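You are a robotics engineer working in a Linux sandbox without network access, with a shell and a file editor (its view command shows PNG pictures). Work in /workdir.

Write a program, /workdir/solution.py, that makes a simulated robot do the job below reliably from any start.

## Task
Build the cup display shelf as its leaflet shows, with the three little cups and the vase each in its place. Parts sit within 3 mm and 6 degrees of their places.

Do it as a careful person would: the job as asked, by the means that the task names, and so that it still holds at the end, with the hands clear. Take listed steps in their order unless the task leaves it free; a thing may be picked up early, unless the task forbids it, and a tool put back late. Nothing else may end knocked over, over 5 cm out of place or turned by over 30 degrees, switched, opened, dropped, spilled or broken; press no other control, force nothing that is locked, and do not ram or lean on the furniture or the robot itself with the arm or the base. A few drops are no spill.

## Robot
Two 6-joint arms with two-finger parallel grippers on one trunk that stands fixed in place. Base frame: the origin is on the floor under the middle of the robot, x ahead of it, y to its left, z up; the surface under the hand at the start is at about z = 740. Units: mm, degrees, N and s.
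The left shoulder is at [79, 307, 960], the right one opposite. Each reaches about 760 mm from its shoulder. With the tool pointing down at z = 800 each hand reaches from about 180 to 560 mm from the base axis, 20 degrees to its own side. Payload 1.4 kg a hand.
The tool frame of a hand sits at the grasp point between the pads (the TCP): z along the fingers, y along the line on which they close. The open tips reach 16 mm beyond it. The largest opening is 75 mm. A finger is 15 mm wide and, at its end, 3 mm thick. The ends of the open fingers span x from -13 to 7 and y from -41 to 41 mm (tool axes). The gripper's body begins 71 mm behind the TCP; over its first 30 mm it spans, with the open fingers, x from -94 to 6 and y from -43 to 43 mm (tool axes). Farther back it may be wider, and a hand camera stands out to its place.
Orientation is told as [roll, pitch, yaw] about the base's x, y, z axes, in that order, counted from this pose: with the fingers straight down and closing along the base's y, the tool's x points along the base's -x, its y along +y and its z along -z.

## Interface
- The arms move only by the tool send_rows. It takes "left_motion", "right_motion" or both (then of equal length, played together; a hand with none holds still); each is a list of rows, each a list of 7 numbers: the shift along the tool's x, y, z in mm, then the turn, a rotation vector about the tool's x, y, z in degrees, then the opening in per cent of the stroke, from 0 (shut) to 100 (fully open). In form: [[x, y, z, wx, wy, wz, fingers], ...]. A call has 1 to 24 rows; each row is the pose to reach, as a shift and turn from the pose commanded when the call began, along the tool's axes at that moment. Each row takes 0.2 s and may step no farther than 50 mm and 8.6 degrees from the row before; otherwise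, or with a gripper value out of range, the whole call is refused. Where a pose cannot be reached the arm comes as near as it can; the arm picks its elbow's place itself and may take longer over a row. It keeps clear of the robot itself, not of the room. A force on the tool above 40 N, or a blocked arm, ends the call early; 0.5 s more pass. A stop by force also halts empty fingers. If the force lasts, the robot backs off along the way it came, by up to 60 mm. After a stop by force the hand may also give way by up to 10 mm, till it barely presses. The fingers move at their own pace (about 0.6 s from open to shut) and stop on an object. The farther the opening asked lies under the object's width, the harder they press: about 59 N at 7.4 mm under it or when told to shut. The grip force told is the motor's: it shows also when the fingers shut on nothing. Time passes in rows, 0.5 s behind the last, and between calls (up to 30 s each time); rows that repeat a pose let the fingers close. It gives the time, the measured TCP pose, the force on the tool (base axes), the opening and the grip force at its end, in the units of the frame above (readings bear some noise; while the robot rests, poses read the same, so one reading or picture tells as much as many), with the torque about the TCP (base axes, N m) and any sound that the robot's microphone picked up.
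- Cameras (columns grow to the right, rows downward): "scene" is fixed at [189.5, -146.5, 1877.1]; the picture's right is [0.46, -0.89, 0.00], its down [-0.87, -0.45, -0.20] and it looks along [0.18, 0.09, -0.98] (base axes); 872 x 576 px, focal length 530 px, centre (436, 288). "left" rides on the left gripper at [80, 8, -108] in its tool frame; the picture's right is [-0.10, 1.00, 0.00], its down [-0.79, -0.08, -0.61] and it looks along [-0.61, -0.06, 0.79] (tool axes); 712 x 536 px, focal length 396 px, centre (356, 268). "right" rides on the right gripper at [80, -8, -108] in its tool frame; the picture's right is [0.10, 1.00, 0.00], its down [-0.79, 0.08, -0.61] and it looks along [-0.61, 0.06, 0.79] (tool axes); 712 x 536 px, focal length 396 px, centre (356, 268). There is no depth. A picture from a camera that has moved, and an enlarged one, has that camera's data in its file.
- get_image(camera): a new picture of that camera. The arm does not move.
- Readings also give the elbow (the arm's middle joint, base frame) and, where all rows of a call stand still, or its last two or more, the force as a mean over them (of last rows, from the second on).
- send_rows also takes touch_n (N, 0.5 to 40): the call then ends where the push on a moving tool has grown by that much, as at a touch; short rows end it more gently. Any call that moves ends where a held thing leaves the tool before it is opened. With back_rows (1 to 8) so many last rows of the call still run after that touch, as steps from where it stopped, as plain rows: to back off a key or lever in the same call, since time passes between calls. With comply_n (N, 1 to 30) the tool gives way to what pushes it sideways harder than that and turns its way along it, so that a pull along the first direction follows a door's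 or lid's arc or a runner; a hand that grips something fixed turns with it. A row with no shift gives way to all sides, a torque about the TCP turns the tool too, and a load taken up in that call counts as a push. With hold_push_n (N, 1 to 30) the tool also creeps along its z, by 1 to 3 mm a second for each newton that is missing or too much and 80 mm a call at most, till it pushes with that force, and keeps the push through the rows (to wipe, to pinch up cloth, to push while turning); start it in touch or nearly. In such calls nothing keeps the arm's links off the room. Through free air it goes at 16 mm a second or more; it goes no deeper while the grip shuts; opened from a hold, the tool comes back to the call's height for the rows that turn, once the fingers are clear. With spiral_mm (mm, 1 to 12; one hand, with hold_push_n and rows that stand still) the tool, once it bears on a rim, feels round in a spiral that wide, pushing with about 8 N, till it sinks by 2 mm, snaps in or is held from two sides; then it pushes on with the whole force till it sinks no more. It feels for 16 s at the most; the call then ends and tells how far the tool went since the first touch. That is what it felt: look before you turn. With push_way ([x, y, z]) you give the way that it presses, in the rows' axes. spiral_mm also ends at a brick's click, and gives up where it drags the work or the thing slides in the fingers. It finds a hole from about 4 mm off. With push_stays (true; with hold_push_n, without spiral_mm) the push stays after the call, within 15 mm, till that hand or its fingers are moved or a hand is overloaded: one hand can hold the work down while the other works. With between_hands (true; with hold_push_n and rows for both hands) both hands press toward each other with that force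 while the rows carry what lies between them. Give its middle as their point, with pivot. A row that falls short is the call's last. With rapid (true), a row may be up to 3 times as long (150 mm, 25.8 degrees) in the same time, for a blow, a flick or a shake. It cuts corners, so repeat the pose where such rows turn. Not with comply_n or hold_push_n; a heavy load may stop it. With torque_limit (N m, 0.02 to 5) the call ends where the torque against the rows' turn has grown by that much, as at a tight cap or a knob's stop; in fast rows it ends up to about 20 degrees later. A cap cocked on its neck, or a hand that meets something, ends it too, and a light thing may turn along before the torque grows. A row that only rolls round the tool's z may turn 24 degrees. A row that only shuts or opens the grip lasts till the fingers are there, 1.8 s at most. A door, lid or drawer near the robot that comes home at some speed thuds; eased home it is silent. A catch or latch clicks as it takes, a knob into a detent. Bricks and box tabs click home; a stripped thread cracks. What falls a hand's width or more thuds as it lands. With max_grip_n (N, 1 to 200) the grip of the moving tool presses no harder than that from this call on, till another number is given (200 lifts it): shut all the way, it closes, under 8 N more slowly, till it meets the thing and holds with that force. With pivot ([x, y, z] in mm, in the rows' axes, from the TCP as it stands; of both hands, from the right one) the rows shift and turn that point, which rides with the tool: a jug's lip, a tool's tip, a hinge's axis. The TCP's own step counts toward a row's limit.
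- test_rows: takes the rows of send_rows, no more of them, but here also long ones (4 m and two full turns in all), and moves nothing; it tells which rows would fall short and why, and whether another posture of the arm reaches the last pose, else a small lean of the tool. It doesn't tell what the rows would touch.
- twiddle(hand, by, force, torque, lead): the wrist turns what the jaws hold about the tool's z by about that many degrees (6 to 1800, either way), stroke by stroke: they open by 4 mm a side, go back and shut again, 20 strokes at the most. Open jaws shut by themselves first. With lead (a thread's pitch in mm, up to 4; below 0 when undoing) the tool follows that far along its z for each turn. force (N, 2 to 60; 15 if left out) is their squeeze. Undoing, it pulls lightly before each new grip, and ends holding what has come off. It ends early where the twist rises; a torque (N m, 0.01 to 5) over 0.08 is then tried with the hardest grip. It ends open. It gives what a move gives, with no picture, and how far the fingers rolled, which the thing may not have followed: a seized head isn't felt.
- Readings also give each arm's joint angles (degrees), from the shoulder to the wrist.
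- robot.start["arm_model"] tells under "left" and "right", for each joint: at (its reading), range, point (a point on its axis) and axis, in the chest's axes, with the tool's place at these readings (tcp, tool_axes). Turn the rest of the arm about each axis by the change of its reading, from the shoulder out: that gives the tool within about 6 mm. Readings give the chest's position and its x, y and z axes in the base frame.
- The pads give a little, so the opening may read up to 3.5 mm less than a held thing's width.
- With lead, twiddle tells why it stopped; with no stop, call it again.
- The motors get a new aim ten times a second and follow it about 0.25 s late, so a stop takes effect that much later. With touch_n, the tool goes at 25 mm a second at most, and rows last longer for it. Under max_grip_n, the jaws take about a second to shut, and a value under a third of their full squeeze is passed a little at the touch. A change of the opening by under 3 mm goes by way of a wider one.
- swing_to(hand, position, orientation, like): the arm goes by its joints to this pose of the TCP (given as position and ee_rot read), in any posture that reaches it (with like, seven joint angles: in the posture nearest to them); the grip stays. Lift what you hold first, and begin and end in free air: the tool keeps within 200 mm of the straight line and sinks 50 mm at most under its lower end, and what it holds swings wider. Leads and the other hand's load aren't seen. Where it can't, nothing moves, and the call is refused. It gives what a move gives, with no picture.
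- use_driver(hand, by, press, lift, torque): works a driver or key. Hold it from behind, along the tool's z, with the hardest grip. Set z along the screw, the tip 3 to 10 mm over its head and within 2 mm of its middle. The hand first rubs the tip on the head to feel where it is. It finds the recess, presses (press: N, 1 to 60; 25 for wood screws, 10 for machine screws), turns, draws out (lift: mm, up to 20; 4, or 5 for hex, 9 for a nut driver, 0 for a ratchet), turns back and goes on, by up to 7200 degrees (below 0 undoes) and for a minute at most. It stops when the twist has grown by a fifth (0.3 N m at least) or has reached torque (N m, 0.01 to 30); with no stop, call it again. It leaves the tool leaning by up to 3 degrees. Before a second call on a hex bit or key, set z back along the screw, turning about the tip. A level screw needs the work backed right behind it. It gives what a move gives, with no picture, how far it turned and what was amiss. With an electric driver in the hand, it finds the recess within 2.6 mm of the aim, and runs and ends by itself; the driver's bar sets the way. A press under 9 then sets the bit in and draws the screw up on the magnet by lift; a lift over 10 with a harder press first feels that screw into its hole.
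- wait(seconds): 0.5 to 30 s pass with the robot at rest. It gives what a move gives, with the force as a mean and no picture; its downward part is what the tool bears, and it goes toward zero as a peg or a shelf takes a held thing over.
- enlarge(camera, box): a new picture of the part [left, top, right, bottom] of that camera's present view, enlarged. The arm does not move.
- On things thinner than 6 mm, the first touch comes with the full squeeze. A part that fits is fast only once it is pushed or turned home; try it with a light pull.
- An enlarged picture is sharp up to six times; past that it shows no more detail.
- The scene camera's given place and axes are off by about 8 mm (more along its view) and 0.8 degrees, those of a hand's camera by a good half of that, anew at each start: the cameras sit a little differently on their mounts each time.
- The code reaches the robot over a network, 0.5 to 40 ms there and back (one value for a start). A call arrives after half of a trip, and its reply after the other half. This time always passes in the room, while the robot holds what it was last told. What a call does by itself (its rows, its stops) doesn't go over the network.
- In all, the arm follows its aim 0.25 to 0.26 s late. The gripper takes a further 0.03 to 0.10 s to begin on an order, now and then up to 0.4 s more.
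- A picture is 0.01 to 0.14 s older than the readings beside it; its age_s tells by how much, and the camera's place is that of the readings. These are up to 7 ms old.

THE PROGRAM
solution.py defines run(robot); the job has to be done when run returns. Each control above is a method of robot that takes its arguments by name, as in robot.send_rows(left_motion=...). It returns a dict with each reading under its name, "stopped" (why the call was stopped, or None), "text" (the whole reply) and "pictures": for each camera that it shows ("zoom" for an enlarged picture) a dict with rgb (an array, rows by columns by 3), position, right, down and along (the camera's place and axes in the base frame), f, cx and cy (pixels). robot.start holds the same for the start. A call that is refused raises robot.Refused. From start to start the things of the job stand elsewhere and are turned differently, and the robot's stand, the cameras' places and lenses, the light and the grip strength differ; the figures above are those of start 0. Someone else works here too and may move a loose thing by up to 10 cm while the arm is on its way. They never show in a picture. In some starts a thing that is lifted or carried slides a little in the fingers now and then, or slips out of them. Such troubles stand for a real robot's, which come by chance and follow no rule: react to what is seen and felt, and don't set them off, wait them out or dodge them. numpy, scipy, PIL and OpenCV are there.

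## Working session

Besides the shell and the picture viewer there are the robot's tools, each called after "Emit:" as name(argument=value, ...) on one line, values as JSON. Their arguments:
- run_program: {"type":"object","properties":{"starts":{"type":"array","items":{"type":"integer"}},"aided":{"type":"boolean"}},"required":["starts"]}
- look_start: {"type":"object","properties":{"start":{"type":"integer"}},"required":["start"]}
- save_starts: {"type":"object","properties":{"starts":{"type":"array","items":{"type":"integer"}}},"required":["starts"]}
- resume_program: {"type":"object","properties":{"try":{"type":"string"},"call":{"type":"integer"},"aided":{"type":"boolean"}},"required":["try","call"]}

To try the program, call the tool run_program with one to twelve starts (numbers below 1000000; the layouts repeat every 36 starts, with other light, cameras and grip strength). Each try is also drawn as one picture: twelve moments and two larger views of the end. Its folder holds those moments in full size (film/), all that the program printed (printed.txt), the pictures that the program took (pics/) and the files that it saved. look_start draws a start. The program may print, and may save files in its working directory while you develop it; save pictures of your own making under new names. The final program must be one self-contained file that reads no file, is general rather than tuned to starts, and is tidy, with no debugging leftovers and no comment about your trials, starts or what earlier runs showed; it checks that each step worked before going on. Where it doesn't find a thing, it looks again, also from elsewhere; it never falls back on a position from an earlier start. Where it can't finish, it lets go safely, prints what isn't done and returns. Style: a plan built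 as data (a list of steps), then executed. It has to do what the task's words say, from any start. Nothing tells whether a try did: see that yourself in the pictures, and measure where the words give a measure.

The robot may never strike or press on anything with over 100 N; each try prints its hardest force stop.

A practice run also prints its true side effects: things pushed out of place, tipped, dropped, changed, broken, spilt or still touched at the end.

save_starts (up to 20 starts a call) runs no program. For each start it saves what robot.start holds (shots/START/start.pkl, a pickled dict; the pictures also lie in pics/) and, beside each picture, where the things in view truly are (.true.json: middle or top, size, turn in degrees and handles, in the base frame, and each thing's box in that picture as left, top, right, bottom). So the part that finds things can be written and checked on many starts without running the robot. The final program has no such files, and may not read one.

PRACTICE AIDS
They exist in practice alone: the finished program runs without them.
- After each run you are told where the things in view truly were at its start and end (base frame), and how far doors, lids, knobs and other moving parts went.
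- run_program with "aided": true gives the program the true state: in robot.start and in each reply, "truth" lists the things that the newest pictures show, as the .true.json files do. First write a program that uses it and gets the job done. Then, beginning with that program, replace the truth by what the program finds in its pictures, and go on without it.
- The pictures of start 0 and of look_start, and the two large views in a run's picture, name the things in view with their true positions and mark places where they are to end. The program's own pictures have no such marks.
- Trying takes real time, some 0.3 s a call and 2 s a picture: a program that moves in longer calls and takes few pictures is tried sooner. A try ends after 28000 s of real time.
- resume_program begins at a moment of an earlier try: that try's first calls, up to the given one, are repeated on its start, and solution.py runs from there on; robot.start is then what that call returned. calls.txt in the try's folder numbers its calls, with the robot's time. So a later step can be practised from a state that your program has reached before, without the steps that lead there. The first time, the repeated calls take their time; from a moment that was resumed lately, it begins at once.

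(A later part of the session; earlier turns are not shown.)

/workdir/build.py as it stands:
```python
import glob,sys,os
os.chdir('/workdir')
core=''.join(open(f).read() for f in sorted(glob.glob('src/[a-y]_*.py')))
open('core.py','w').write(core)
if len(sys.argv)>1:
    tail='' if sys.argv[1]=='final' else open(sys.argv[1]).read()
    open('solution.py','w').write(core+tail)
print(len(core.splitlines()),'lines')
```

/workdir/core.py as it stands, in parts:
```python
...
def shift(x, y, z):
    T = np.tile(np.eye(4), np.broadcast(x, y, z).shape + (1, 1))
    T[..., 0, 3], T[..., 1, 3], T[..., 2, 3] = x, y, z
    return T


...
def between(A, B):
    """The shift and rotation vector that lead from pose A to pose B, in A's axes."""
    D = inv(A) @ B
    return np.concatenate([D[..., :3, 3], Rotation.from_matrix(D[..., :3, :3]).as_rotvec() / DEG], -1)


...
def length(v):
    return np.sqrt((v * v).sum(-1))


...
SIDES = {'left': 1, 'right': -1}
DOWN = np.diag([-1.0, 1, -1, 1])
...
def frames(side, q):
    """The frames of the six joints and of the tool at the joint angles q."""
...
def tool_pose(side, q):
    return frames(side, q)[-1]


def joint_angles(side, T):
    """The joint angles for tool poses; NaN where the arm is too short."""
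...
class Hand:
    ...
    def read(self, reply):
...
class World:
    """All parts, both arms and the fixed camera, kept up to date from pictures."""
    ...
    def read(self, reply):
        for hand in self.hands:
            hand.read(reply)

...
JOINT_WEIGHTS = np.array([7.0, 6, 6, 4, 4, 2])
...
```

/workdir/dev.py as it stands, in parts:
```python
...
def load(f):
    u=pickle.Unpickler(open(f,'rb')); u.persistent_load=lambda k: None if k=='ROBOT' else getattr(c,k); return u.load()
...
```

```bash
cd /workdir && cat exp2.py && grep -v "REPLY" runs/009*/log.txt | sed -n '/=====.*low left/,/=====.*tall right/p' | cut -c1-190
```

```text
import pickle
def run(robot):
    world = World(robot.start); H = world.hands; aim = [h.q.copy() for h in H]; log = []; rng = np.random.default_rng(int(robot.start['left_position'][0]))
    def send(paths, tag):
        rows = {h.name + '_motion': np.c_[between(tool_pose(h.side, a), tool_pose(h.side, p)), np.full(len(p), 100)].tolist() for h, a, p in zip(H, aim, paths)}
        r = robot.send_rows(**rows); world.read(r); aim[:] = [p[-1] for p in paths]
        log.append(dict(tag=tag, cmd=np.array(paths), q=np.array([h.q for h in H]), t=r['time'], F=[r[h.name + '_wrist_force'] + r[h.name + '_moment'] for h in H], stopped=r['stopped']))
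    def go(qs):
        n = int(max(length((q - a) * JOINT_WEIGHTS) for q, a in zip(qs, aim)) / 16) + 3
        P = [np.linspace(a, q, n + 1)[1:] for a, q in zip(aim, qs)]
        for i in range(0, n, 24): send([p[i:i + 24] for p in P], 'go')
    go([np.array([75.0 * h.side, -10, 0, -15, 0, 0]) for h in H])
    qs = np.array([[75, 30, -44, -30, 10, 30], [-75, 58, -50, -60, 10, 30.]])
    go(qs)
    for name, v in (('q6', [0, 0, 0, 0, 0, .3]), ('q3', [0, 0, .3, 0, 0, 0]), ('q2', [0, .4, 0, 0, 0, 0]), ('q4', [0, 0, 0, .3, 0, 0]), ('sing', [0, -.25, .5, -.25, 0, 0]), ('all', [.15, .15, .15, -.15, -.15, -.15])):
        for d, n in ((1, 12), (-1, 12)) if name != 'q6' else ((1, 5), (-1, 5)):
            for i in range(n): send((np.array(aim) + d * np.array(v))[:, None], name)
    pickle.dump(log, open('log.pkl', 'wb'))
[  85 c22 t62] ===== low left upright snapshot at call 22
[  86 c22 t62] TRANSFER short11 left w12 depth 35 tilt 0>0 [454. 221. 756.] -> [364. 124. 762.] GOAL q [-10.  46. -10. -39.  -2.  12.] [-27.  34.   9. -46.  -3.  29.]
[  99 c24 t80]    travel r way 345 err [-1.   0.3 -0.7] 0.5deg dq [-0.18  0.17  0.01  0.21  0.12  0.47] F [1.3, -0.4, -0.5] w75.0
[ 107 c26 t88]    travel l way 424 err [ 0.4 -1.1  0.9] 0.3deg dq [-0.15 -0.15 -0.01 -0.1   0.03  0.01] F [2.3, 0.0, 0.9] w32.2
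[ 111 c27 t93]    shiver l 1.8 way 1 err [-0.5 -0.9 -0.5] 0.2deg dq [-0.16 -0.    0.13 -0.07  0.07  0.02] F [-1.4, 1.0, -1.0] w32.2
[ 113 c28 t93] look 10 left 10 good short11(0.92 n159 s0.9 d0.5)
[ 116 c29 t96]    slide l way 31 err [ 1.8 -0.8  3.2] 0.5deg dq [-0.07 -0.25 -0.4   0.17  0.02  0.06] F [0.2, 0.0, 0.4] w32.2
[ 120 c30 t101]    shiver l way 6 err [ 1.7 -0.6  3. ] 0.5deg dq [-0.05 -0.26 -0.34  0.12  0.01 -0.06] F [1.2, -0.8, 0.4] w32.2
[ 121 c31 t101] look 11 left 9 good short11(0.90 n184 s1.1 d0.6)
[ 124 c32 t104]    slide l way 35 err [ 1.2 -0.7  1.5] 0.4deg dq [-0.08 -0.27  0.05 -0.21  0.05  0.14] F [0.0, 1.6, 0.2] w32.2
[ 128 c33 t109]    shiver l way 5 err [ 0.  -0.1  0.6] 0.2deg dq [-0.02 -0.27  0.3  -0.26 -0.   -0.02] F [-3.8, 0.9, -0.1] w32.2
[ 130 c34 t111]    jaws 0 w11.0 N 55.0
[ 139 c35 t116]    shiver l free way 8 err [-0.4 -0.3 -3.2] 0.4deg dq [-0.09  0.6  -0.23  0.05  0.12  0.1 ] F [2.2, -0.3, -0.4] w11.0
[ 145 c36 t119]    slide l way 37 err [-0.7  0.1 -4.8] 0.6deg dq [ 0.02  0.74 -0.05 -0.11 -0.03  0.12] F [0.4, -0.5, -1.1] w11.0
[ 147 c37 t119] look 12 left 9 good short11(0.96 n175 s0.4 d1.1)
[ 154 c38 t123]    travel l way 133 err [ 0.1 -0.3 -1.2] 0.5deg dq [ 0.11  0.18  0.06 -0.17 -0.23  0.32] F [-0.9, 0.4, -1.1] w11.0
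[ 161 c39 t128]    shiver l 1.8 way 1 err [-1.5  0.9 -3.6] 0.6deg dq [-0.02  0.48  0.22 -0.11  0.06 -0.05] F [2.2, -0.8, -1.1] w11.0
[ 162 c40 t128] look 13 left 6 good !four2(0.98 n49 s0.9 d0.2) short11(0.85 n175 s0.8 d1.3)
[ 167 c41 t131]    slide l way 20 err [ 0.1 -1.   0.9] 0.1deg dq [-0.11  0.1  -0.36  0.35 -0.02  0.21] F [-0.8, 0.9, -0.9] w11.0
[ 176 c42 t136]    shiver l way 4 err [ 1.2 -0.7  0.9] 0.2deg dq [ 0.01  0.05 -0.34  0.15 -0.02  0.19] F [0.4, -0.7, -0.3] w11.0
[ 178 c43 t136] look 14 left 6 good !four2(1.00 n38 s1.0 d0.1) short11(0.83 n175 s0.6 d0.1)
[ 186 c44 t142]    shiver l way 2 err [-0.3 -0.  -1.5] 0.2deg dq [-0.07  0.24  0.01 -0.11  0.05 -0.11] F [2.0, -1.5, -1.2] w11.0
[ 188 c45 t142] look 15 left 6 good !four2(1.00 n28 s0.9 d0.1) short11(0.86 n175 s0.5 d0.1)
[ 198 c46 t148]    shiver l free way 7 err [-0.4 -0.4  2.5] 0.2deg dq [-0.09 -0.41  0.02  0.24  0.03  0.1 ] F [-2.7, 1.8, -0.7] w11.0
[ 207 c47 t153]    shiver l free way 10 err [ 0.6 -0.3  1.7] 0.1deg dq [ 0.02 -0.11 -0.27  0.31 -0.02 -0.01] F [3.6, -1.7, 1.1] w11.0
[ 208 c48 t153] look 16 left 5 good short11(0.89 n171 s0.4 d0.4)
[ 210 c49 t154]    jaws 32 w32.2 N 0.1
[ 214 c50 t159]    shiver l free way 8 err [ 1.2 -0.5  1.3] 0.2deg dq [ 0.04 -0.02 -0.32  0.18 -0.04  0.06] F [-0.3, -0.1, -0.5] w32.2
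[ 217 c51 t163]    slide l way 61 err [-0.3  0.5  1.4] 0.2deg dq [ 0.03 -0.36  0.18 -0.    0.05 -0.02] F [-3.7, 1.7, -1.7] w32.2
[ 219 c52 t163] look 17 left 8 good short11(0.83 n169 s1.9 d0.4)
[ 219 c52 t163] ===== low middle upright snapshot at call 52
[ 220 c52 t163] TRANSFER short10 left w56 depth 35 tilt 0>0 [449. 272. 756.] -> [371. -10. 762.] GOAL q [-10.  37.   6. -46.  -2. -78.] [-48.  53. -25. -31.  -3. -40.]
[ 225 c53 t169]    travel l way 175 err [-0.5  0.3  3. ] 0.3deg dq [-0.06 -0.27 -0.26  0.5   0.24  0.25] F [-0.8, -0.4, 0.0] w74.9
[ 229 c54 t174]    shiver l 1.8 way 4 err [ 0.5 -0.2  2.3] 0.2deg dq [ 0.03 -0.15 -0.33  0.32 -0.1   0.04] F [0.4, -0.2, 0.1] w74.9
[ 231 c55 t174] look 18 left 7 good !plinth0(0.95 n64 s0.3 d0.7) short10(0.91 n131 s0.7 d0.5)
[ 233 c56 t178]    slide l way 34 err [-0.3  0.7  1.7] 0.4deg dq [ 0.17 -0.5   0.35 -0.18 -0.18 -0.14] F [-2.4, 0.6, -1.0] w74.9
[ 238 c57 t183]    shiver l way 5 err [-0.6  0.6  0.5] 0.2deg dq [ 0.08 -0.23  0.26 -0.12 -0.02  0.13] F [-1.6, 0.4, -1.7] w74.9
[ 239 c58 t183] look 19 left 7 good !plinth0(0.96 n45 s0.7 d0.6) short10(0.82 n103 s0.4 d0.4)
[ 242 c59 t186]    slide l way 33 err [ 1.1 -0.2  1.3] 0.3deg dq [ 0.06 -0.08 -0.23  0.09 -0.11  0.07] F [0.9, -0.1, -0.9] w74.9
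[ 248 c60 t191]    shiver l way 4 err [1.3 0.3 1.3] 0.3deg dq [ 0.08 -0.03 -0.31  0.14 -0.01  0.14] F [1.7, 0.3, 0.1] w74.9
[ 254 c61 t196]    shiver l free way 2 err [ 0.7 -0.3 -0.1] 0.2deg dq [-0.02  0.    0.   -0.2  -0.01  0.04] F [-0.2, -0.1, 0.7] w74.9
[ 256 c62 t197]    jaws 0 w55.0 N 55.1
[ 264 c63 t202]    shiver l free way 8 err [-1.4 -0.3 -2.6] 0.5deg dq [-0.05  0.29  0.18 -0.07 -0.09 -0.26] F [-0.6, 0.1, -1.1] w55.0
[ 269 c64 t206]    slide l way 37 err [-1.7 -0.6 -3.7] 0.6deg dq [-0.09  0.49  0.12 -0.02 -0.11  0.06] F [-0.6, 1.2, -0.8] w55.0
[ 270 c65 t206] look 20 left 6 good !plinth0(0.94 n34 s1.0 d0.1) short10(0.94 n166 s0.3 d0.7)
[ 280 c67 t212]    travel l way 292 err [-1.   0.8  1.1] 0.1deg dq [-0.01 -0.48  0.61 -0.18 -0.07 -0.09] F [-3.6, 4.7, -1.0] w55.0
[ 288 c68 t217]    shiver l 1.8 way 2 err [-0.7 -0.4 -0.1] 0.2deg dq [-0.09  0.07 -0.11  0.15 -0.06 -0.1 ] F [0.4, -0.2, 0.4] w55.0
[ 290 c69 t217] look 21 left 5 good short10(0.93 n212 s0.5 d1.4)
[ 294 c70 t220]    slide l way 23 err [ 0.2 -1.3  1. ] 0.2deg dq [-0.03  0.05 -0.37  0.14 -0.15  0.09] F [-1.8, 1.7, -1.1] w55.0
[ 301 c71 t225]    shiver l way 4 err [-0.7 -0.3 -0.5] 0.2deg dq [-0.06 -0.18  0.43 -0.34 -0.1  -0.07] F [-1.6, 1.8, -1.7] w55.0
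[ 302 c72 t225] look 22 left 4 good short10(0.96 n213 s0.5 d0.3)
[ 310 c73 t231]    shiver l way 1 err [ 0.7 -1.7  1.1] 0.3deg dq [-0.09  0.09 -0.45  0.09  0.04 -0.04] F [1.1, -2.4, 0.4] w55.0
[ 311 c74 t231] look 23 left 4 good short10(0.96 n212 s0.4 d0.5)
[ 317 c75 t236]    shiver l way 2 err [-0.6  0.8 -0.7] 0.3deg dq [ 0.02  0.17 -0.09  0.25 -0.01  0.07] F [-0.7, -0.3, -0.5] w55.0
[ 318 c76 t236] look 24 left 4 good short10(0.96 n212 s0.2 d0.4)
[ 325 c77 t242]    shiver l way 1 err [ 0.9  0.3 -0.5] 0.1deg dq [ 0.1   0.16 -0.16  0.03  0.01 -0.14] F [-2.4, 3.3, -0.7] w55.0
[ 326 c78 t242] look 25 left 4 good short10(0.95 n212 s0.2 d0.4)
[ 335 c79 t247]    shiver l free way 9 err [-0.1 -0.1 -0.8] 0.4deg dq [ 0.04 -0.25  0.6  -0.63 -0.14  0.14] F [0.0, 0.2, -0.4] w55.0
[ 345 c80 t252]    shiver l free way 7 err [ 0.2 -0.2  1.9] 0.4deg dq [ 0.07 -0.35  0.16 -0.08 -0.15  0.11] F [1.3, -0.7, 0.8] w55.0
[ 346 c81 t252] look 26 left 4 good short10(0.94 n194 s0.2 d0.4)
[ 348 c82 t254]    jaws 75 w75.0 N 0.0
[ 353 c83 t259]    shiver l free way 8 err [-1.   1.2 -3. ] 0.5deg dq [-0.02  0.34  0.16  0.    0.01 -0.1 ] F [3.2, -2.6, 0.8] w75.0
[ 358 c84 t263]    slide l way 65 err [ 0.6  0.2 -1.7] 0.4deg dq [ 0.06  0.66 -0.73  0.48  0.04 -0.03] F [2.5, -2.4, 0.6] w75.0
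[ 360 c85 t263] look 27 left 6 good short10(0.78 n152 s1.3 d0.3)
[ 360 c85 t263] ===== tall right upright snapshot at call 85
```

```bash
cd /workdir && cat > exp3.py <<'EOF'

import pickle
def run(robot):
    world = World(robot.start); H = world.hands; aim = [h.q.copy() for h in H]; log = []; rng = np.random.default_rng(int(robot.start['left_position'][0]))
    def send(paths, tag, goal=None):
        rows = {h.name + '_motion': np.c_[between(tool_pose(h.side, a), tool_pose(h.side, p)), np.full(len(p), 100)].tolist() for h, a, p in zip(H, aim, paths)}
        r = robot.send_rows(**rows); world.read(r); aim[:] = [p[-1] for p in paths]
        log.append(dict(tag=tag, goal=goal, cmd=np.array(paths), q=np.array([h.q for h in H]), t=r['time'], stopped=r['stopped']))
        return np.array([h.q for h in H])
    def go(qs):
        n = int(max(length((q - a) * JOINT_WEIGHTS) for q, a in zip(qs, aim)) / 16) + 3
        P = [np.linspace(a, q, n + 1)[1:] for a, q in zip(aim, qs)]
        for i in range(0, n, 24): send([p[i:i + 24] for p in P], 'go')
    go([np.array([75.0 * h.side, -10, 0, -15, 0, 0]) for h in H])
    centre = np.array([0, .15, .15, 0, 0, 0])
    for n, qs in enumerate([[[75, 10, 20, -30, 0, 30], [-75, 25, 5, -30, 0, 30.]], [[75, 40, -22, -20, 0, 30], [-75, 40, -5, -80, 20, 30.]], [[75, 50, -42, -30, 10, 30], [-75, 58, -50, -60, 10, 30.]]]):
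        qs = np.array(qs); go(qs)
        F = np.array([[.34, .25 + .0026 * length(frames(h.side, q)[4][:2, 3] - (60, 300 * h.side)), .8, .7, .63, .58] for h, q in zip(H, qs)])
        for name, B, nb, nf, home in (('b.5', .5, 2, 3, 1), ('b1', 1., 2, 3, 1), ('b.6stay', .6, 2, 1, 0), ('b.6slow', .6, 3, 5, 1)):
            s = rng.choice([-1, 1], (2, 6)); bias = -centre + 0 * qs; Bv = B * np.array([.6, 1.2, 1, 1, 1, 1])
            for k in range(6):
                fwd = [qs + s * F + bias] * nf
                if name == 'b.6slow': fwd[:2] = [fwd[0] - s * Bv * x for x in (.6, .25)]
                rows = [qs - s * (F + Bv) - centre] * nb + fwd + [qs - centre] * home
                q = send(np.swapaxes(rows, 0, 1), (n, name, k), (qs, s))
                bias -= (0.9 if k < 2 else 0.6) * (q - qs).clip(-1, 1)
            send(np.array(aim)[:, None], (n, name, 'rest'), (qs, s))
        up = np.array([joint_angles(h.side, shift(0, 0, 12) @ tool_pose(h.side, q)) for h, q in zip(H, qs)])
        s = np.sign(qs - up) * (np.abs(qs - up) > .15); bias = -centre + 0 * qs
        for k in range(6):
            end = qs + s * F + bias
            rows = [up - s * F - centre] * 3 + [end + (up - qs) * x for x in (.8, .4, .1, 0, 0)]
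            q = send(np.swapaxes(rows, 0, 1), (n, 'peck', k), (qs, s))
            bias -= (0.9 if k < 2 else 0.6) * (q - qs).clip(-1, 1) * np.abs(s)
    pickle.dump(log, open('log.pkl', 'wb'))
EOF
python build.py >/dev/null; cat core.py exp3.py > solution.py; python - <<'EOF'
from core import *
for q in [[75, 10, 20, -30, 0, 30], [-75, 25, 5, -30, 0, 30.], [75, 40, -22, -20, 0, 30], [-75, 40, -5, -80, 20, 30.], [75, 50, -42, -30, 10, 30], [-75, 58, -50, -60, 10, 30.]]:
    print(tool_pose(np.sign(q[0]), np.array(q,float))[:3,3].round())
EOF
```

```text
[151. 555. 909.]
[ 126. -630.  888.]
[188. 692. 902.]
[ 241. -837.  876.]
[190. 812. 917.]
[ 238. -937.  946.]
```

Emit:
run_program(starts=[3,4])

```text
start 3: the program crashed; ended at 25 s after 11 calls; force stops 0; side effects: none; picture: runs/012_start3/film.png
truly, at the start (base frame, mm): shelf plinth middle [381.0, 5.0, 751.0], turned -86.0 degrees; short upright middle [374.0, 362.0, 783.0], turned -87.0 degrees; short upright middle [377.0, 312.0, 783.0], turned -87.0 degrees; tall upright middle [454.0, 367.0, 817.0], turned -87.0 degrees; short upright middle [459.0, 267.0, 783.0], turned -87.0 degrees; tall upright middle [457.0, 317.0, 817.0], turned -87.0 degrees; short upright middle [462.0, 217.0, 783.0], turned -87.0 degrees; four-slot board middle [567.0, 155.0, 746.0], turned -84.0 degrees; three-slot board middle [530.0, -53.0, 746.0], turned -71.0 degrees; long top board middle [327.0, -277.0, 746.0], turned 113.0 degrees; end crest middle [507.0, 431.0, 760.0], turned 78.0 degrees; end crest middle [282.0, 316.0, 760.0], turned 179.0 degrees; thimble cup middle [543.0, -373.0, 756.0], turned 46.0 degrees; little vase middle [448.0, -403.0, 781.0], turned -37.0 degrees; thimble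 cup middle [271.0, -109.0, 756.0], turned 163.0 degrees; thimble cup middle [434.0, -226.0, 756.0], turned 91.0 degrees
truly, at the end (base frame, mm): shelf plinth middle [381.0, 5.0, 751.0], turned -86.0 degrees; short upright middle [374.0, 362.0, 783.0], turned -87.0 degrees; short upright middle [377.0, 312.0, 783.0], turned -87.0 degrees; tall upright middle [454.0, 367.0, 817.0], turned -87.0 degrees; short upright middle [459.0, 267.0, 783.0], turned -87.0 degrees; tall upright middle [457.0, 317.0, 817.0], turned -87.0 degrees; short upright middle [462.0, 217.0, 783.0], turned -87.0 degrees; four-slot board middle [567.0, 155.0, 746.0], turned -84.0 degrees; three-slot board middle [530.0, -53.0, 746.0], turned -71.0 degrees; long top board middle [327.0, -277.0, 746.0], turned 113.0 degrees; end crest middle [507.0, 431.0, 760.0], turned 78.0 degrees; end crest middle [282.0, 316.0, 760.0], turned 179.0 degrees; thimble cup middle [543.0, -373.0, 756.0], turned 46.0 degrees; little vase middle [448.0, -403.0, 781.0], turned -37.0 degrees; thimble cup middle [271.0, -109.0, 756.0], turned 163.0 degrees; thimble cup middle [434.0, -226.0, 756.0], turned 91.0 degrees
Traceback (most recent call last):
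  File "solution.py", line 1932, in run
    q = send(np.swapaxes(rows, 0, 1), (n, name, k), (qs, s))
  File "solution.py", line 1914, in send
    r = robot.send_rows(**rows); world.read(r); aim[:] = [p[-1] for p in paths]
Refused: row 3 steps farther than a row can; nothing moved

start 4: the program crashed; ended at 88 s after 46 calls; force stops 0; side effects: none; picture: runs/012_start4/film.png
truly, at the start (base frame, mm): shelf plinth middle [469.0, -44.0, 751.0], turned -95.0 degrees; short upright middle [395.0, 349.0, 783.0], turned -91.0 degrees; short upright middle [395.0, 299.0, 783.0], turned -91.0 degrees; tall upright middle [475.0, 349.0, 817.0], turned -91.0 degrees; short upright middle [474.0, 249.0, 783.0], turned -91.0 degrees; tall upright middle [475.0, 299.0, 817.0], turned -91.0 degrees; short upright middle [474.0, 199.0, 783.0], turned -91.0 degrees; four-slot board middle [585.0, 80.0, 746.0], turned -90.0 degrees; three-slot board middle [340.0, -118.0, 746.0], turned 116.0 degrees; long top board middle [330.0, -338.0, 746.0], turned -91.0 degrees; end crest middle [567.0, 387.0, 760.0], turned -65.0 degrees; end crest middle [348.0, 32.0, 760.0], turned -74.0 degrees; thimble cup middle [502.0, -476.0, 756.0], turned 142.0 degrees; little vase middle [551.0, -371.0, 781.0], turned 96.0 degrees; thimble cup middle [604.0, -139.0, 756.0], turned 86.0 degrees; thimble cup middle [438.0, -395.0, 756.0], turned -25.0 degrees
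truly, at the end (base frame, mm): shelf plinth middle [469.0, -44.0, 751.0], turned -95.0 degrees; short upright middle [395.0, 349.0, 783.0], turned -91.0 degrees; short upright middle [395.0, 299.0, 783.0], turned -91.0 degrees; tall upright middle [475.0, 349.0, 817.0], turned -91.0 degrees; short upright middle [474.0, 249.0, 783.0], turned -91.0 degrees; tall upright middle [475.0, 299.0, 817.0], turned -91.0 degrees; short upright middle [474.0, 199.0, 783.0], turned -91.0 degrees; four-slot board middle [585.0, 80.0, 746.0], turned -90.0 degrees; three-slot board middle [340.0, -118.0, 746.0], turned 116.0 degrees; long top board middle [330.0, -338.0, 746.0], turned -91.0 degrees; end crest middle [567.0, 387.0, 760.0], turned -65.0 degrees; end crest middle [348.0, 32.0, 760.0], turned -74.0 degrees; thimble cup middle [502.0, -476.0, 756.0], turned 142.0 degrees; little vase middle [551.0, -371.0, 781.0], turned 96.0 degrees; thimble cup middle [604.0, -139.0, 756.0], turned 86.0 degrees; thimble cup middle [438.0, -395.0, 756.0], turned -25.0 degrees
Traceback (most recent call last):
  File "solution.py", line 1932, in run
    q = send(np.swapaxes(rows, 0, 1), (n, name, k), (qs, s))
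  File "solution.py", line 1914, in send
    r = robot.send_rows(**rows); world.read(r); aim[:] = [p[-1] for p in paths]
Refused: row 3 steps farther than a row can; nothing moved
```

```bash
cd /workdir && python - <<'EOF'
s=open('exp3.py').read()
s=s.replace("s = rng.choice([-1, 1], (2, 6));","s = rng.choice([-1, 1], (2, 6)); s[:, 3] = -s[:, 1];")
s=s.replace("def run(robot):\n","def run(robot):\n    try: run_(robot)\n    except Exception as e: print(repr(e))\ndef run_(robot):\n")
s=s.replace("        return np.array([h.q for h in H])\n","        pickle.dump(log, open('log.pkl', 'wb'))\n        return np.array([h.q for h in H])\n")
open('exp3.py','w').write(s)
EOF
cat core.py exp3.py > solution.py
cat > j6.py <<'EOF'
import pickle,sys,glob
from core import *
np.set_printoptions(precision=2,suppress=True,linewidth=200)
res={}
for f in sorted(glob.glob('runs/%s_*/log.pkl'%sys.argv[1])):
    for e in pickle.load(open(f,'rb')):
        if e['tag']=='go': continue
        n,name,k=e['tag']; qs,s=e['goal']
        for a,side in enumerate((1,-1)):
            d=(tool_pose(side,e['q'][a])-tool_pose(side,qs[a]))[:3,3]
            res.setdefault(name,{}).setdefault(k,[]).append((n,a,*(e['q'][a]-qs[a]),length(d[:2]),d[2]))
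for name in res:
    for k,v in res[name].items():
        v=np.array(v); print(name,k,'rms dq',np.sqrt((v[:,2:8]**2).mean(0)),'lat',np.sort(v[:,8]).round(1),'z %.1f'%np.sqrt((v[:,9]**2).mean()))
EOF
```

```text
(no output)
```

Emit:
run_program(starts=[3,4])

```text
start 3: the program ran to its end; ended at 100 s after 54 calls; force stops 0; side effects: none; picture: runs/013_start3/film.png
truly, at the start (base frame, mm): shelf plinth middle [381.0, 5.0, 751.0], turned -86.0 degrees; short upright middle [374.0, 362.0, 783.0], turned -87.0 degrees; short upright middle [377.0, 312.0, 783.0], turned -87.0 degrees; tall upright middle [454.0, 367.0, 817.0], turned -87.0 degrees; short upright middle [459.0, 267.0, 783.0], turned -87.0 degrees; tall upright middle [457.0, 317.0, 817.0], turned -87.0 degrees; short upright middle [462.0, 217.0, 783.0], turned -87.0 degrees; four-slot board middle [567.0, 155.0, 746.0], turned -84.0 degrees; three-slot board middle [530.0, -53.0, 746.0], turned -71.0 degrees; long top board middle [327.0, -277.0, 746.0], turned 113.0 degrees; end crest middle [507.0, 431.0, 760.0], turned 78.0 degrees; end crest middle [282.0, 316.0, 760.0], turned 179.0 degrees; thimble cup middle [543.0, -373.0, 756.0], turned 46.0 degrees; little vase middle [448.0, -403.0, 781.0], turned -37.0 degrees; thimble cup middle [271.0, -109.0, 756.0], turned 163.0 degrees; thimble cup middle [434.0, -226.0, 756.0], turned 91.0 degrees
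truly, at the end (base frame, mm): shelf plinth middle [381.0, 5.0, 751.0], turned -86.0 degrees; short upright middle [374.0, 362.0, 783.0], turned -87.0 degrees; short upright middle [377.0, 312.0, 783.0], turned -87.0 degrees; tall upright middle [454.0, 367.0, 817.0], turned -87.0 degrees; short upright middle [459.0, 267.0, 783.0], turned -87.0 degrees; tall upright middle [457.0, 317.0, 817.0], turned -87.0 degrees; short upright middle [462.0, 217.0, 783.0], turned -87.0 degrees; four-slot board middle [567.0, 155.0, 746.0], turned -84.0 degrees; three-slot board middle [530.0, -53.0, 746.0], turned -71.0 degrees; long top board middle [327.0, -277.0, 746.0], turned 113.0 degrees; end crest middle [507.0, 431.0, 760.0], turned 78.0 degrees; end crest middle [282.0, 316.0, 760.0], turned 179.0 degrees; thimble cup middle [543.0, -373.0, 756.0], turned 46.0 degrees; little vase middle [448.0, -403.0, 781.0], turned -37.0 degrees; thimble cup middle [271.0, -109.0, 756.0], turned 163.0 degrees; thimble cup middle [434.0, -226.0, 756.0], turned 91.0 degrees
Refused('row 3 steps farther than a row can; nothing moved')

start 4: the program ran to its end; ended at 169 s after 95 calls; force stops 0; side effects: none; picture: runs/013_start4/film.png
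truly, at the start (base frame, mm): shelf plinth middle [469.0, -44.0, 751.0], turned -95.0 degrees; short upright middle [395.0, 349.0, 783.0], turned -91.0 degrees; short upright middle [395.0, 299.0, 783.0], turned -91.0 degrees; tall upright middle [475.0, 349.0, 817.0], turned -91.0 degrees; short upright middle [474.0, 249.0, 783.0], turned -91.0 degrees; tall upright middle [475.0, 299.0, 817.0], turned -91.0 degrees; short upright middle [474.0, 199.0, 783.0], turned -91.0 degrees; four-slot board middle [585.0, 80.0, 746.0], turned -90.0 degrees; three-slot board middle [340.0, -118.0, 746.0], turned 116.0 degrees; long top board middle [330.0, -338.0, 746.0], turned -91.0 degrees; end crest middle [567.0, 387.0, 760.0], turned -65.0 degrees; end crest middle [348.0, 32.0, 760.0], turned -74.0 degrees; thimble cup middle [502.0, -476.0, 756.0], turned 142.0 degrees; little vase middle [551.0, -371.0, 781.0], turned 96.0 degrees; thimble cup middle [604.0, -139.0, 756.0], turned 86.0 degrees; thimble cup middle [438.0, -395.0, 756.0], turned -25.0 degrees
truly, at the end (base frame, mm): shelf plinth middle [469.0, -44.0, 751.0], turned -95.0 degrees; short upright middle [395.0, 349.0, 783.0], turned -91.0 degrees; short upright middle [395.0, 299.0, 783.0], turned -91.0 degrees; tall upright middle [475.0, 349.0, 817.0], turned -91.0 degrees; short upright middle [474.0, 249.0, 783.0], turned -91.0 degrees; tall upright middle [475.0, 299.0, 817.0], turned -91.0 degrees; short upright middle [474.0, 199.0, 783.0], turned -91.0 degrees; four-slot board middle [585.0, 80.0, 746.0], turned -90.0 degrees; three-slot board middle [340.0, -118.0, 746.0], turned 116.0 degrees; long top board middle [330.0, -338.0, 746.0], turned -91.0 degrees; end crest middle [567.0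, 387.0, 760.0], turned -65.0 degrees; end crest middle [348.0, 32.0, 760.0], turned -74.0 degrees; thimble cup middle [502.0, -476.0, 756.0], turned 142.0 degrees; little vase middle [551.0, -371.0, 781.0], turned 96.0 degrees; thimble cup middle [604.0, -139.0, 756.0], turned 86.0 degrees; thimble cup middle [438.0, -395.0, 756.0], turned -25.0 degrees
Refused('row 4 steps farther than a row can; nothing moved')
```

```bash
cd /workdir && python j6.py 013
```

```text
b.5 0 rms dq [0.07 0.19 0.37 0.3  0.15 0.14] lat [0.1 0.6 0.8 0.9 1.1 1.1 1.1 1.5 1.7 1.8] z 2.2
b.5 1 rms dq [0.07 0.17 0.18 0.19 0.12 0.12] lat [0.2 0.3 0.7 0.8 0.9 1.  1.1 1.4 1.8 1.8] z 1.4
b.5 2 rms dq [0.1  0.24 0.27 0.24 0.14 0.18] lat [0.7 0.8 1.1 1.3 1.5 1.5 1.6 1.6 1.8 1.9] z 1.6
b.5 3 rms dq [0.07 0.22 0.2  0.22 0.16 0.14] lat [0.3 0.4 0.4 0.8 0.8 1.1 1.4 1.9 2.2 2.3] z 2.2
b.5 4 rms dq [0.09 0.22 0.33 0.25 0.09 0.12] lat [0.3 0.3 0.6 0.8 0.9 0.9 1.1 1.7 1.7 2.6] z 1.1
b.5 5 rms dq [0.08 0.3  0.45 0.25 0.14 0.16] lat [0.5 0.7 0.9 1.1 1.3 1.4 1.5 1.6 1.8 1.9] z 0.9
b.5 rest rms dq [0.08 0.29 0.44 0.24 0.15 0.17] lat [0.4 0.7 0.9 1.  1.2 1.4 1.5 1.7 1.7 1.8] z 0.9
b1 0 rms dq [0.14 0.3  0.36 0.19 0.13 0.19] lat [0.9 0.9 0.9 1.  1.1 1.2 1.6 1.9 2.4 2.5] z 2.8
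b1 1 rms dq [0.12 0.19 0.25 0.2  0.2  0.16] lat [0.6 0.7 0.8 0.8 1.  1.1 1.5 1.7 1.8 2.3] z 1.7
b1 2 rms dq [0.06 0.22 0.22 0.18 0.13 0.1 ] lat [0.2 0.2 0.4 0.4 0.4 1.  1.  1.1 1.2 1.2] z 2.1
b1 3 rms dq [0.09 0.24 0.38 0.17 0.11 0.13] lat [0.2 0.3 0.3 0.4 0.6 0.7 1.1 1.7 1.9 2.8] z 1.1
b1 4 rms dq [0.11 0.29 0.67 0.37 0.14 0.11] lat [0.5 0.8 0.8 0.9 0.9 0.9 1.7 1.8 1.9 2.2] z 1.5
b1 5 rms dq [0.11 0.18 0.25 0.25 0.1  0.16] lat [0.4 0.4 0.4 0.7 0.7 1.  1.1 1.2 1.5 1.7] z 1.1
b1 rest rms dq [0.12 0.17 0.25 0.25 0.11 0.16] lat [0.3 0.3 0.4 0.6 0.7 1.  1.1 1.1 1.7 1.7] z 1.1
b.6stay 0 rms dq [0.12 0.29 0.36 0.26 0.13 0.15] lat [0.1 0.7 0.8 0.8 0.8 1.2 1.4 1.5 2.1 3.6] z 1.6
b.6stay 1 rms dq [0.07 0.24 0.29 0.16 0.16 0.17] lat [0.3 0.6 0.6 0.6 0.7 1.1 1.2 2.6] z 1.4
b.6stay 2 rms dq [0.09 0.26 0.44 0.17 0.16 0.17] lat [0.1 0.5 0.8 1.  1.2 1.5 1.6 2.2] z 1.9
b.6stay 3 rms dq [0.06 0.21 0.18 0.16 0.15 0.16] lat [0.2 0.4 0.4 0.6 0.7 0.7 0.8 1.5] z 1.2
b.6stay 4 rms dq [0.05 0.2  0.26 0.21 0.12 0.11] lat [0.3 0.4 0.4 0.5 0.9 1.  1.2 1.5] z 1.8
b.6stay 5 rms dq [0.07 0.2  0.26 0.27 0.11 0.1 ] lat [0.3 0.3 0.4 0.4 0.8 0.9 1.1 1.1] z 1.4
b.6stay rest rms dq [0.09 0.19 0.2  0.36 0.2  0.19] lat [0.3 0.5 0.7 0.7 0.8 1.  2.  2.3] z 1.3
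b.6slow 0 rms dq [0.11 0.18 0.16 0.19 0.1  0.08] lat [0.4 0.5 0.7 0.8 0.9 2.3] z 1.2
b.6slow 1 rms dq [0.06 0.12 0.18 0.19 0.12 0.09] lat [0.1 0.3 0.4 0.5 0.9 1. ] z 0.6
b.6slow 2 rms dq [0.07 0.3  0.33 0.11 0.14 0.12] lat [0.3 0.6 0.6 1.4 1.4 2.4] z 0.6
b.6slow 3 rms dq [0.05 0.07 0.16 0.11 0.12 0.14] lat [0.4 0.5 0.6 0.6 0.8 1.8] z 0.7
b.6slow 4 rms dq [0.07 0.13 0.23 0.19 0.11 0.17] lat [0.2 0.6 0.7 0.8 1.4 2.2] z 1.0
b.6slow 5 rms dq [0.09 0.16 0.14 0.19 0.09 0.1 ] lat [0.5 0.5 0.7 0.7 1.4 1.6] z 1.0
b.6slow rest rms dq [0.1  0.18 0.14 0.16 0.09 0.09] lat [0.4 0.5 0.6 0.7 1.4 1.7] z 1.0
peck 0 rms dq [0.06 0.1  0.14 0.24 0.09 0.12] lat [0.1 0.4 0.4 0.5 1.  1.8] z 0.7
peck 1 rms dq [0.09 0.15 0.29 0.22 0.09 0.1 ] lat [0.3 0.4 0.5 0.8 1.2 1.2] z 0.5
peck 2 rms dq [0.11 0.12 0.19 0.15 0.12 0.1 ] lat [0.1 0.3 0.7 0.7 0.9 1.5] z 0.6
peck 3 rms dq [0.08 0.13 0.28 0.18 0.08 0.1 ] lat [0.2 0.3 0.4 0.9 1.2 1.8] z 0.6
peck 4 rms dq [0.1  0.16 0.31 0.3  0.09 0.1 ] lat [0.4 0.6 0.6 0.9 1.1 1.2] z 1.1
peck 5 rms dq [0.07 0.07 0.22 0.17 0.09 0.12] lat [0.2 0.4 0.6 0.7 0.9 1.1] z 1.1
```

```bash
cd /workdir && python - <<'EOF'
import pickle,glob
from core import *
np.set_printoptions(precision=3,suppress=True,linewidth=200)
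E=[]
for n in range(18):
    s=pickle.load(open(f'shots/{n}/start.pkl','rb'))
    for name,side in SIDES.items():
        T=shift(*s[name+'_position']); T[:3,:3]=Rotation.from_euler('xyz',s[name+'_ee_rot'],degrees=True).as_matrix()
        q=joint_angles(side,T@DOWN); j=np.array(s[name+'_joint angles'])
        if n<2: print(q,j,s[name+'_position'],s[name+'_ee_rot'], s['pictures'][name]['position'], s['pictures'][name]['right'])
        E.append(np.r_[side,q,j])
E=np.array(E)
for side in (1,-1):
    e=E[E[:,0]==side]; q=e[:,1:7]; j=e[:,7:]
    for k,m in enumerate((0,1,3,4,5,6)):
        c=np.polyfit(j[:,m],q[:,k],1); sg=np.sign(c[0]); print(side,k,c,(q[:,k]-sg*j[:,m]).mean(),(q[:,k]-sg*j[:,m]).std(), j[:,m].std())
print(s.keys()); print(s['arm_model']['left'])
EOF
ls runs/00[1-7]*/ | head -60; cat runs/013_start4/calls.txt | sed -n 10,13p | cut -c1-600
```

```text
[ 20.299   6.677  12.523 -18.326   0.525 -19.697] [-20.3   6.7   0.  102.6  71.7  90.6 -19.6] [295.1, 404.4, 958.8] [0.2, 1.0, 0.6] [ 217.4  411.  1068.6] [0.086 0.996 0.002]
[ 12.347   8.318  10.174 -18.478   0.412 -12.148] [ 12.3   8.4   0.  100.1  71.5  89.6  12.1] [318.1, -232.8, 960.2] [0.4, 0.1, 0.2] [ 239.3 -241.6 1068.8] [-0.102  0.995  0.007]
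[-32.245  17.243  -1.029 -16.357  -0.616  31.447] [32.3 17.3  0.  88.9 73.6 89.4 31.5] [311.8, 111.9, 961.2] [-0.6, 0.2, -0.8] [ 233.1  122.2 1069.9] [ 0.11   0.994 -0.011]
[ 28.482  11.6     6.315 -18.022   0.623 -28.184] [28.5 11.7  0.  96.2 72.  89.4 28.2] [300.9, -143.6, 960.2] [0.6, 0.2, 0.3] [ 222.5 -153.3 1069.3] [-0.105  0.994  0.011]
1 0 [-1.     0.017] 0.013191377398098404 0.032815860381877955 27.538422653126343
1 1 [0.999 0.016] 0.00038888124058406644 0.035930729336217 6.047150129718794
1 2 [  0.998 -89.847] -90.01347437661504 0.05489629360408879 7.921949504422335
1 3 [  1.003 -90.202] -89.99319761001723 0.04849033973425892 4.040691940500375
1 4 [  0.975 -87.783] -90.00594497404947 0.03665534910958781 0.43521670492630615
1 5 [ 1.    -0.003] -0.00043626157923940906 0.04872629651487571 26.961637126539813
-1 0 [0.999 0.037] 0.006199039352081807 0.03498154771739456 10.60133930509388
-1 1 [ 1.003 -0.064] -0.03322832568445985 0.03994039225682994 2.9418227321941615
-1 2 [  0.999 -89.911] -89.97127862514844 0.06445016639415818 5.332696721264735
-1 3 [  1.001 -90.063] -90.0037513250251 0.04097815850017947 4.817499607590623
-1 4 [-0.989 88.976] 89.99415674888019 0.036186911590980524 0.3607690687789812
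-1 5 [-1.    -0.024] -0.034156359354719217 0.034037234280091255 10.460484137699446
dict_keys(['stopped', 'text', 'time', 'left_position', 'left_ee_rot', 'left_wrist_force', 'left_moment', 'left_grip_width', 'left_gripper_force', 'left_joint angles', 'left_elbow', 'right_position', 'right_ee_rot', 'right_wrist_force', 'right_moment', 'right_grip_width', 'right_gripper_force', 'right_joint angles', 'right_elbow', 'chest position', 'chest axes', 'pictures', 'arm_model'])
{'at': [-21.83, 6.79, 0.0, 102.4, 71.22, 90.33, -21.22], 'range': [[-148.0, 173.0], [-88.0, 118.0], [0.0, 0.0], [2.0, 175.0], [-88.0, 88.0], [2.0, 178.0], [-118.0, 118.0]], 'point': [[60.0, 300.0, -40.9], [78.6, 307.4, 0.0], [78.6, 307.4, 0.0], [107.6, 319.0, 262.1], [340.7, 412.4, 238.3], [376.8, 426.9, 164.0], [339.8, 412.3, 129.0]], 'axis': [[0.0, 0.0, -1.0], [-0.3719, 0.9283, 0.0], [0.0, 0.0, 0.0], [-0.3719, 0.9283, 0.0], [-0.3719, 0.9283, 0.0], [0.9283, 0.3719, -0.0072], [0.0088, -0.0026, 1.0]], 'slides': [False, False, False, False, False, False, False], 'tcp': [294.7, 412.2, -1.6], 'tool_axes': [[-0.9999, -0.0107, 0.0088], [-0.0107, 0.9999, 0.0027], [-0.0088, 0.0026, -1.0]]}
runs/001_start0/:
calls.txt
film
film.png
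pics
printed.txt
solution.py

runs/003_start3/:
calls.txt
film
film.png
pics
printed.txt
solution.py

runs/004_start3/:
calls.txt
film
film.png
log.pkl
pics
printed.txt
solution.py

runs/005_start3/:
calls.txt
film
film.png
log.pkl
pics
printed.txt
solution.py

runs/006_start3/:
calls.txt
film
film.png
log.pkl
pics
printed.txt
solution.py

runs/006_start8/:
calls.txt
film
film.png
log.pkl
pics
printed.txt
solution.py

runs/007_start3/:
calls.txt
film
film.png
log.pkl
pics
printed.txt
solution.py
10 25.0 s send_rows
11 26.7 s send_rows
12 28.4 s send_rows
13 30.2 s send_rows
```

```bash
cd /workdir && python - <<'EOF'
import pickle,sys,glob
from core import *
np.set_printoptions(precision=2,suppress=True,linewidth=200)
L=pickle.load(open('runs/013_start4/log.pkl','rb'))
for a,side in ((0,1),(1,-1)):
  for e in L:
    if e['tag']=='go': continue
    n,name,k=e['tag']; qs,s=e['goal']
    if name in('peck','b.6slow') and n==1:
        d=between(tool_pose(side,qs[a]),tool_pose(side,e['q'][a]))
        c=e['cmd'][a][-1 if name=='peck' else -2 if k!='rest' else -1]
        print(side,name,k,'q-goal',e['q'][a]-qs[a],'q-cmd',e['q'][a]-c,'cart',d)
EOF
```

```text
1 b.6slow 0 q-goal [-0.02 -0.07 -0.04 -0.09  0.    0.1 ] q-cmd [-0.36 -1.33 -0.69  0.61 -0.63  0.68] cart [-0.48 -0.48 -0.57  0.1  -0.17 -0.08]
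1 b.6slow 1 q-goal [ 0.06  0.09  0.23 -0.06 -0.03 -0.07] q-cmd [-0.3  -1.23 -0.46  0.56 -0.66  0.6 ] cart [ 0.61  0.76  1.48 -0.1   0.23  0.01]
1 b.6slow 2 q-goal [ 0.07 -0.01  0.14 -0.01 -0.07  0.01] q-cmd [-0.23 -1.25 -0.34  0.56 -0.72  0.62] cart [ 0.31  0.57  0.39 -0.    0.13 -0.09]
1 b.6slow 3 q-goal [ 0.   -0.08 -0.23 -0.16 -0.08 -0.03] q-cmd [-0.26 -1.33 -0.62  0.4  -0.77  0.59] cart [-1.49 -1.07 -1.33  0.3  -0.37  0.02]
1 b.6slow 4 q-goal [ 0.   -0.09  0.08  0.01  0.11 -0.22] q-cmd [-0.25 -1.39 -0.45  0.47 -0.63  0.38] cart [ 0.07  0.6  -0.31 -0.09 -0.06  0.22]
1 b.6slow 5 q-goal [-0.01  0.14  0.19 -0.12  0.11  0.1 ] q-cmd [-0.27 -1.21 -0.29  0.35 -0.56  0.57] cart [ 0.4   0.4   1.79 -0.2   0.13 -0.09]
1 b.6slow rest q-goal [-0.01  0.16  0.13 -0.08  0.11  0.1 ] q-cmd [-0.01  0.31  0.28 -0.08  0.11  0.1 ] cart [ 0.3   0.37  1.69 -0.2   0.13 -0.09]
1 peck 0 q-goal [-0.    0.11  0.03 -0.15  0.12  0.09] q-cmd [-0.   -1.14 -0.62  0.55  0.12  0.09] cart [-0.46  0.06  1.02 -0.1  -0.07 -0.08]
1 peck 1 q-goal [ 0.    0.19 -0.4   0.29  0.07  0.08] q-cmd [ 0.   -0.97 -1.02  0.85  0.07  0.08] cart [-0.48 -0.06 -0.38 -0.1   0.03 -0.09]
1 peck 2 q-goal [-0.02  0.13 -0.    0.01  0.16  0.11] q-cmd [-0.02 -0.86 -0.98  0.83  0.16  0.11] cart [-0.01  0.28  0.9  -0.2   0.03 -0.09]
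1 peck 3 q-goal [-0.02  0.   -0.14  0.21  0.07  0.11] q-cmd [-0.02 -0.91 -1.12  1.04  0.07  0.11] cart [ 0.19  0.11 -0.6  -0.1   0.03 -0.09]
1 peck 4 q-goal [-0.1  -0.05  0.64 -0.51  0.07  0.08] q-cmd [-0.1  -0.96 -0.43  0.45  0.07  0.08] cart [ 0.96 -0.06  2.38 -0.1   0.03  0.01]
1 peck 5 q-goal [ 0.02  0.   -0.48  0.33  0.09  0.06] q-cmd [ 0.02 -0.94 -1.16  0.98  0.09  0.06] cart [-0.94 -0.1  -1.96 -0.   -0.17 -0.08]
-1 b.6slow 0 q-goal [ 0.18  0.37 -0.24  0.32  0.13  0.01] q-cmd [ 0.52  2.01  0.71 -0.38  0.76 -0.57] cart [ 1.24  2.49  2.11 -0.45  0.27  0.02]
-1 b.6slow 1 q-goal [-0.   -0.1   0.28 -0.4   0.18  0.07] q-cmd [ 0.5   1.87  1.01 -0.82  0.93 -0.5 ] cart [-0.41  0.28  0.04 -0.05 -0.27 -0.14]
-1 b.6slow 2 q-goal [-0.14 -0.16  0.1   0.03 -0.   -0.07] q-cmd [ 0.36  1.72  1.08 -0.74  0.91 -0.58] cart [ 0.16 -1.03 -1.21  0.12 -0.01  0.15]
-1 b.6slow 3 q-goal [ 0.05  0.1  -0.02 -0.13 -0.01 -0.  ] q-cmd [ 0.47  1.88  1.03 -0.89  0.9  -0.55] cart [-0.06  0.22  0.72 -0.   -0.05 -0.05]
-1 b.6slow 4 q-goal [ 0.03 -0.07 -0.29  0.12 -0.22  0.15] q-cmd [ 0.48  1.77  0.74 -0.71  0.68 -0.41] cart [-2.08 -1.38 -0.77  0.28 -0.09 -0.25]
-1 b.6slow 5 q-goal [-0.01  0.14 -0.21  0.4   0.    0.1 ] q-cmd [ 0.46  1.94  0.65 -0.36  0.77 -0.36] cart [ 1.02  0.31  0.26 -0.15  0.27  0.02]
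-1 b.6slow rest q-goal [ 0.01  0.12 -0.17  0.35 -0.08  0.01] q-cmd [ 0.01  0.27 -0.02  0.35 -0.08  0.01] cart [ 1.02  0.31  0.26 -0.08  0.29  0.09]
-1 peck 0 q-goal [ 0.   -0.04 -0.04  0.18  0.06  0.1 ] q-cmd [ 0.   -1.38 -0.69  0.88  0.06  0.1 ] cart [-0.07  0.25 -0.33 -0.1   0.05 -0.07]
-1 peck 1 q-goal [ 0.07 -0.06  0.21 -0.19  0.05  0.06] q-cmd [ 0.07 -1.43 -0.47  0.67  0.05  0.06] cart [ 0.09  0.87  0.26 -0.07 -0.06 -0.12]
-1 peck 2 q-goal [ 0.11  0.19 -0.31  0.28 -0.07  0.07] q-cmd [ 0.11 -1.24 -0.8   0.97 -0.07  0.07] cart [-0.22  0.63  0.81 -0.1   0.15 -0.09]
-1 peck 3 q-goal [ 0.03 -0.07  0.23 -0.24 -0.01  0.07] q-cmd [ 0.03 -1.38 -0.45  0.62 -0.01  0.07] cart [ 0.2   0.31  0.11  0.03 -0.06 -0.12]
-1 peck 4 q-goal [ 0.1  -0.13 -0.12  0.44 -0.04  0.02] q-cmd [ 0.1  -1.48 -0.66  1.15 -0.04  0.02] cart [-0.72  0.99 -0.82 -0.13  0.16 -0.03]
-1 peck 5 q-goal [ 0.03  0.06  0.23 -0.2   0.04  0.08] q-cmd [ 0.03 -1.37 -0.39  0.78  0.04  0.08] cart [ 1.24  0.87  0.8  -0.1   0.05 -0.07]
```

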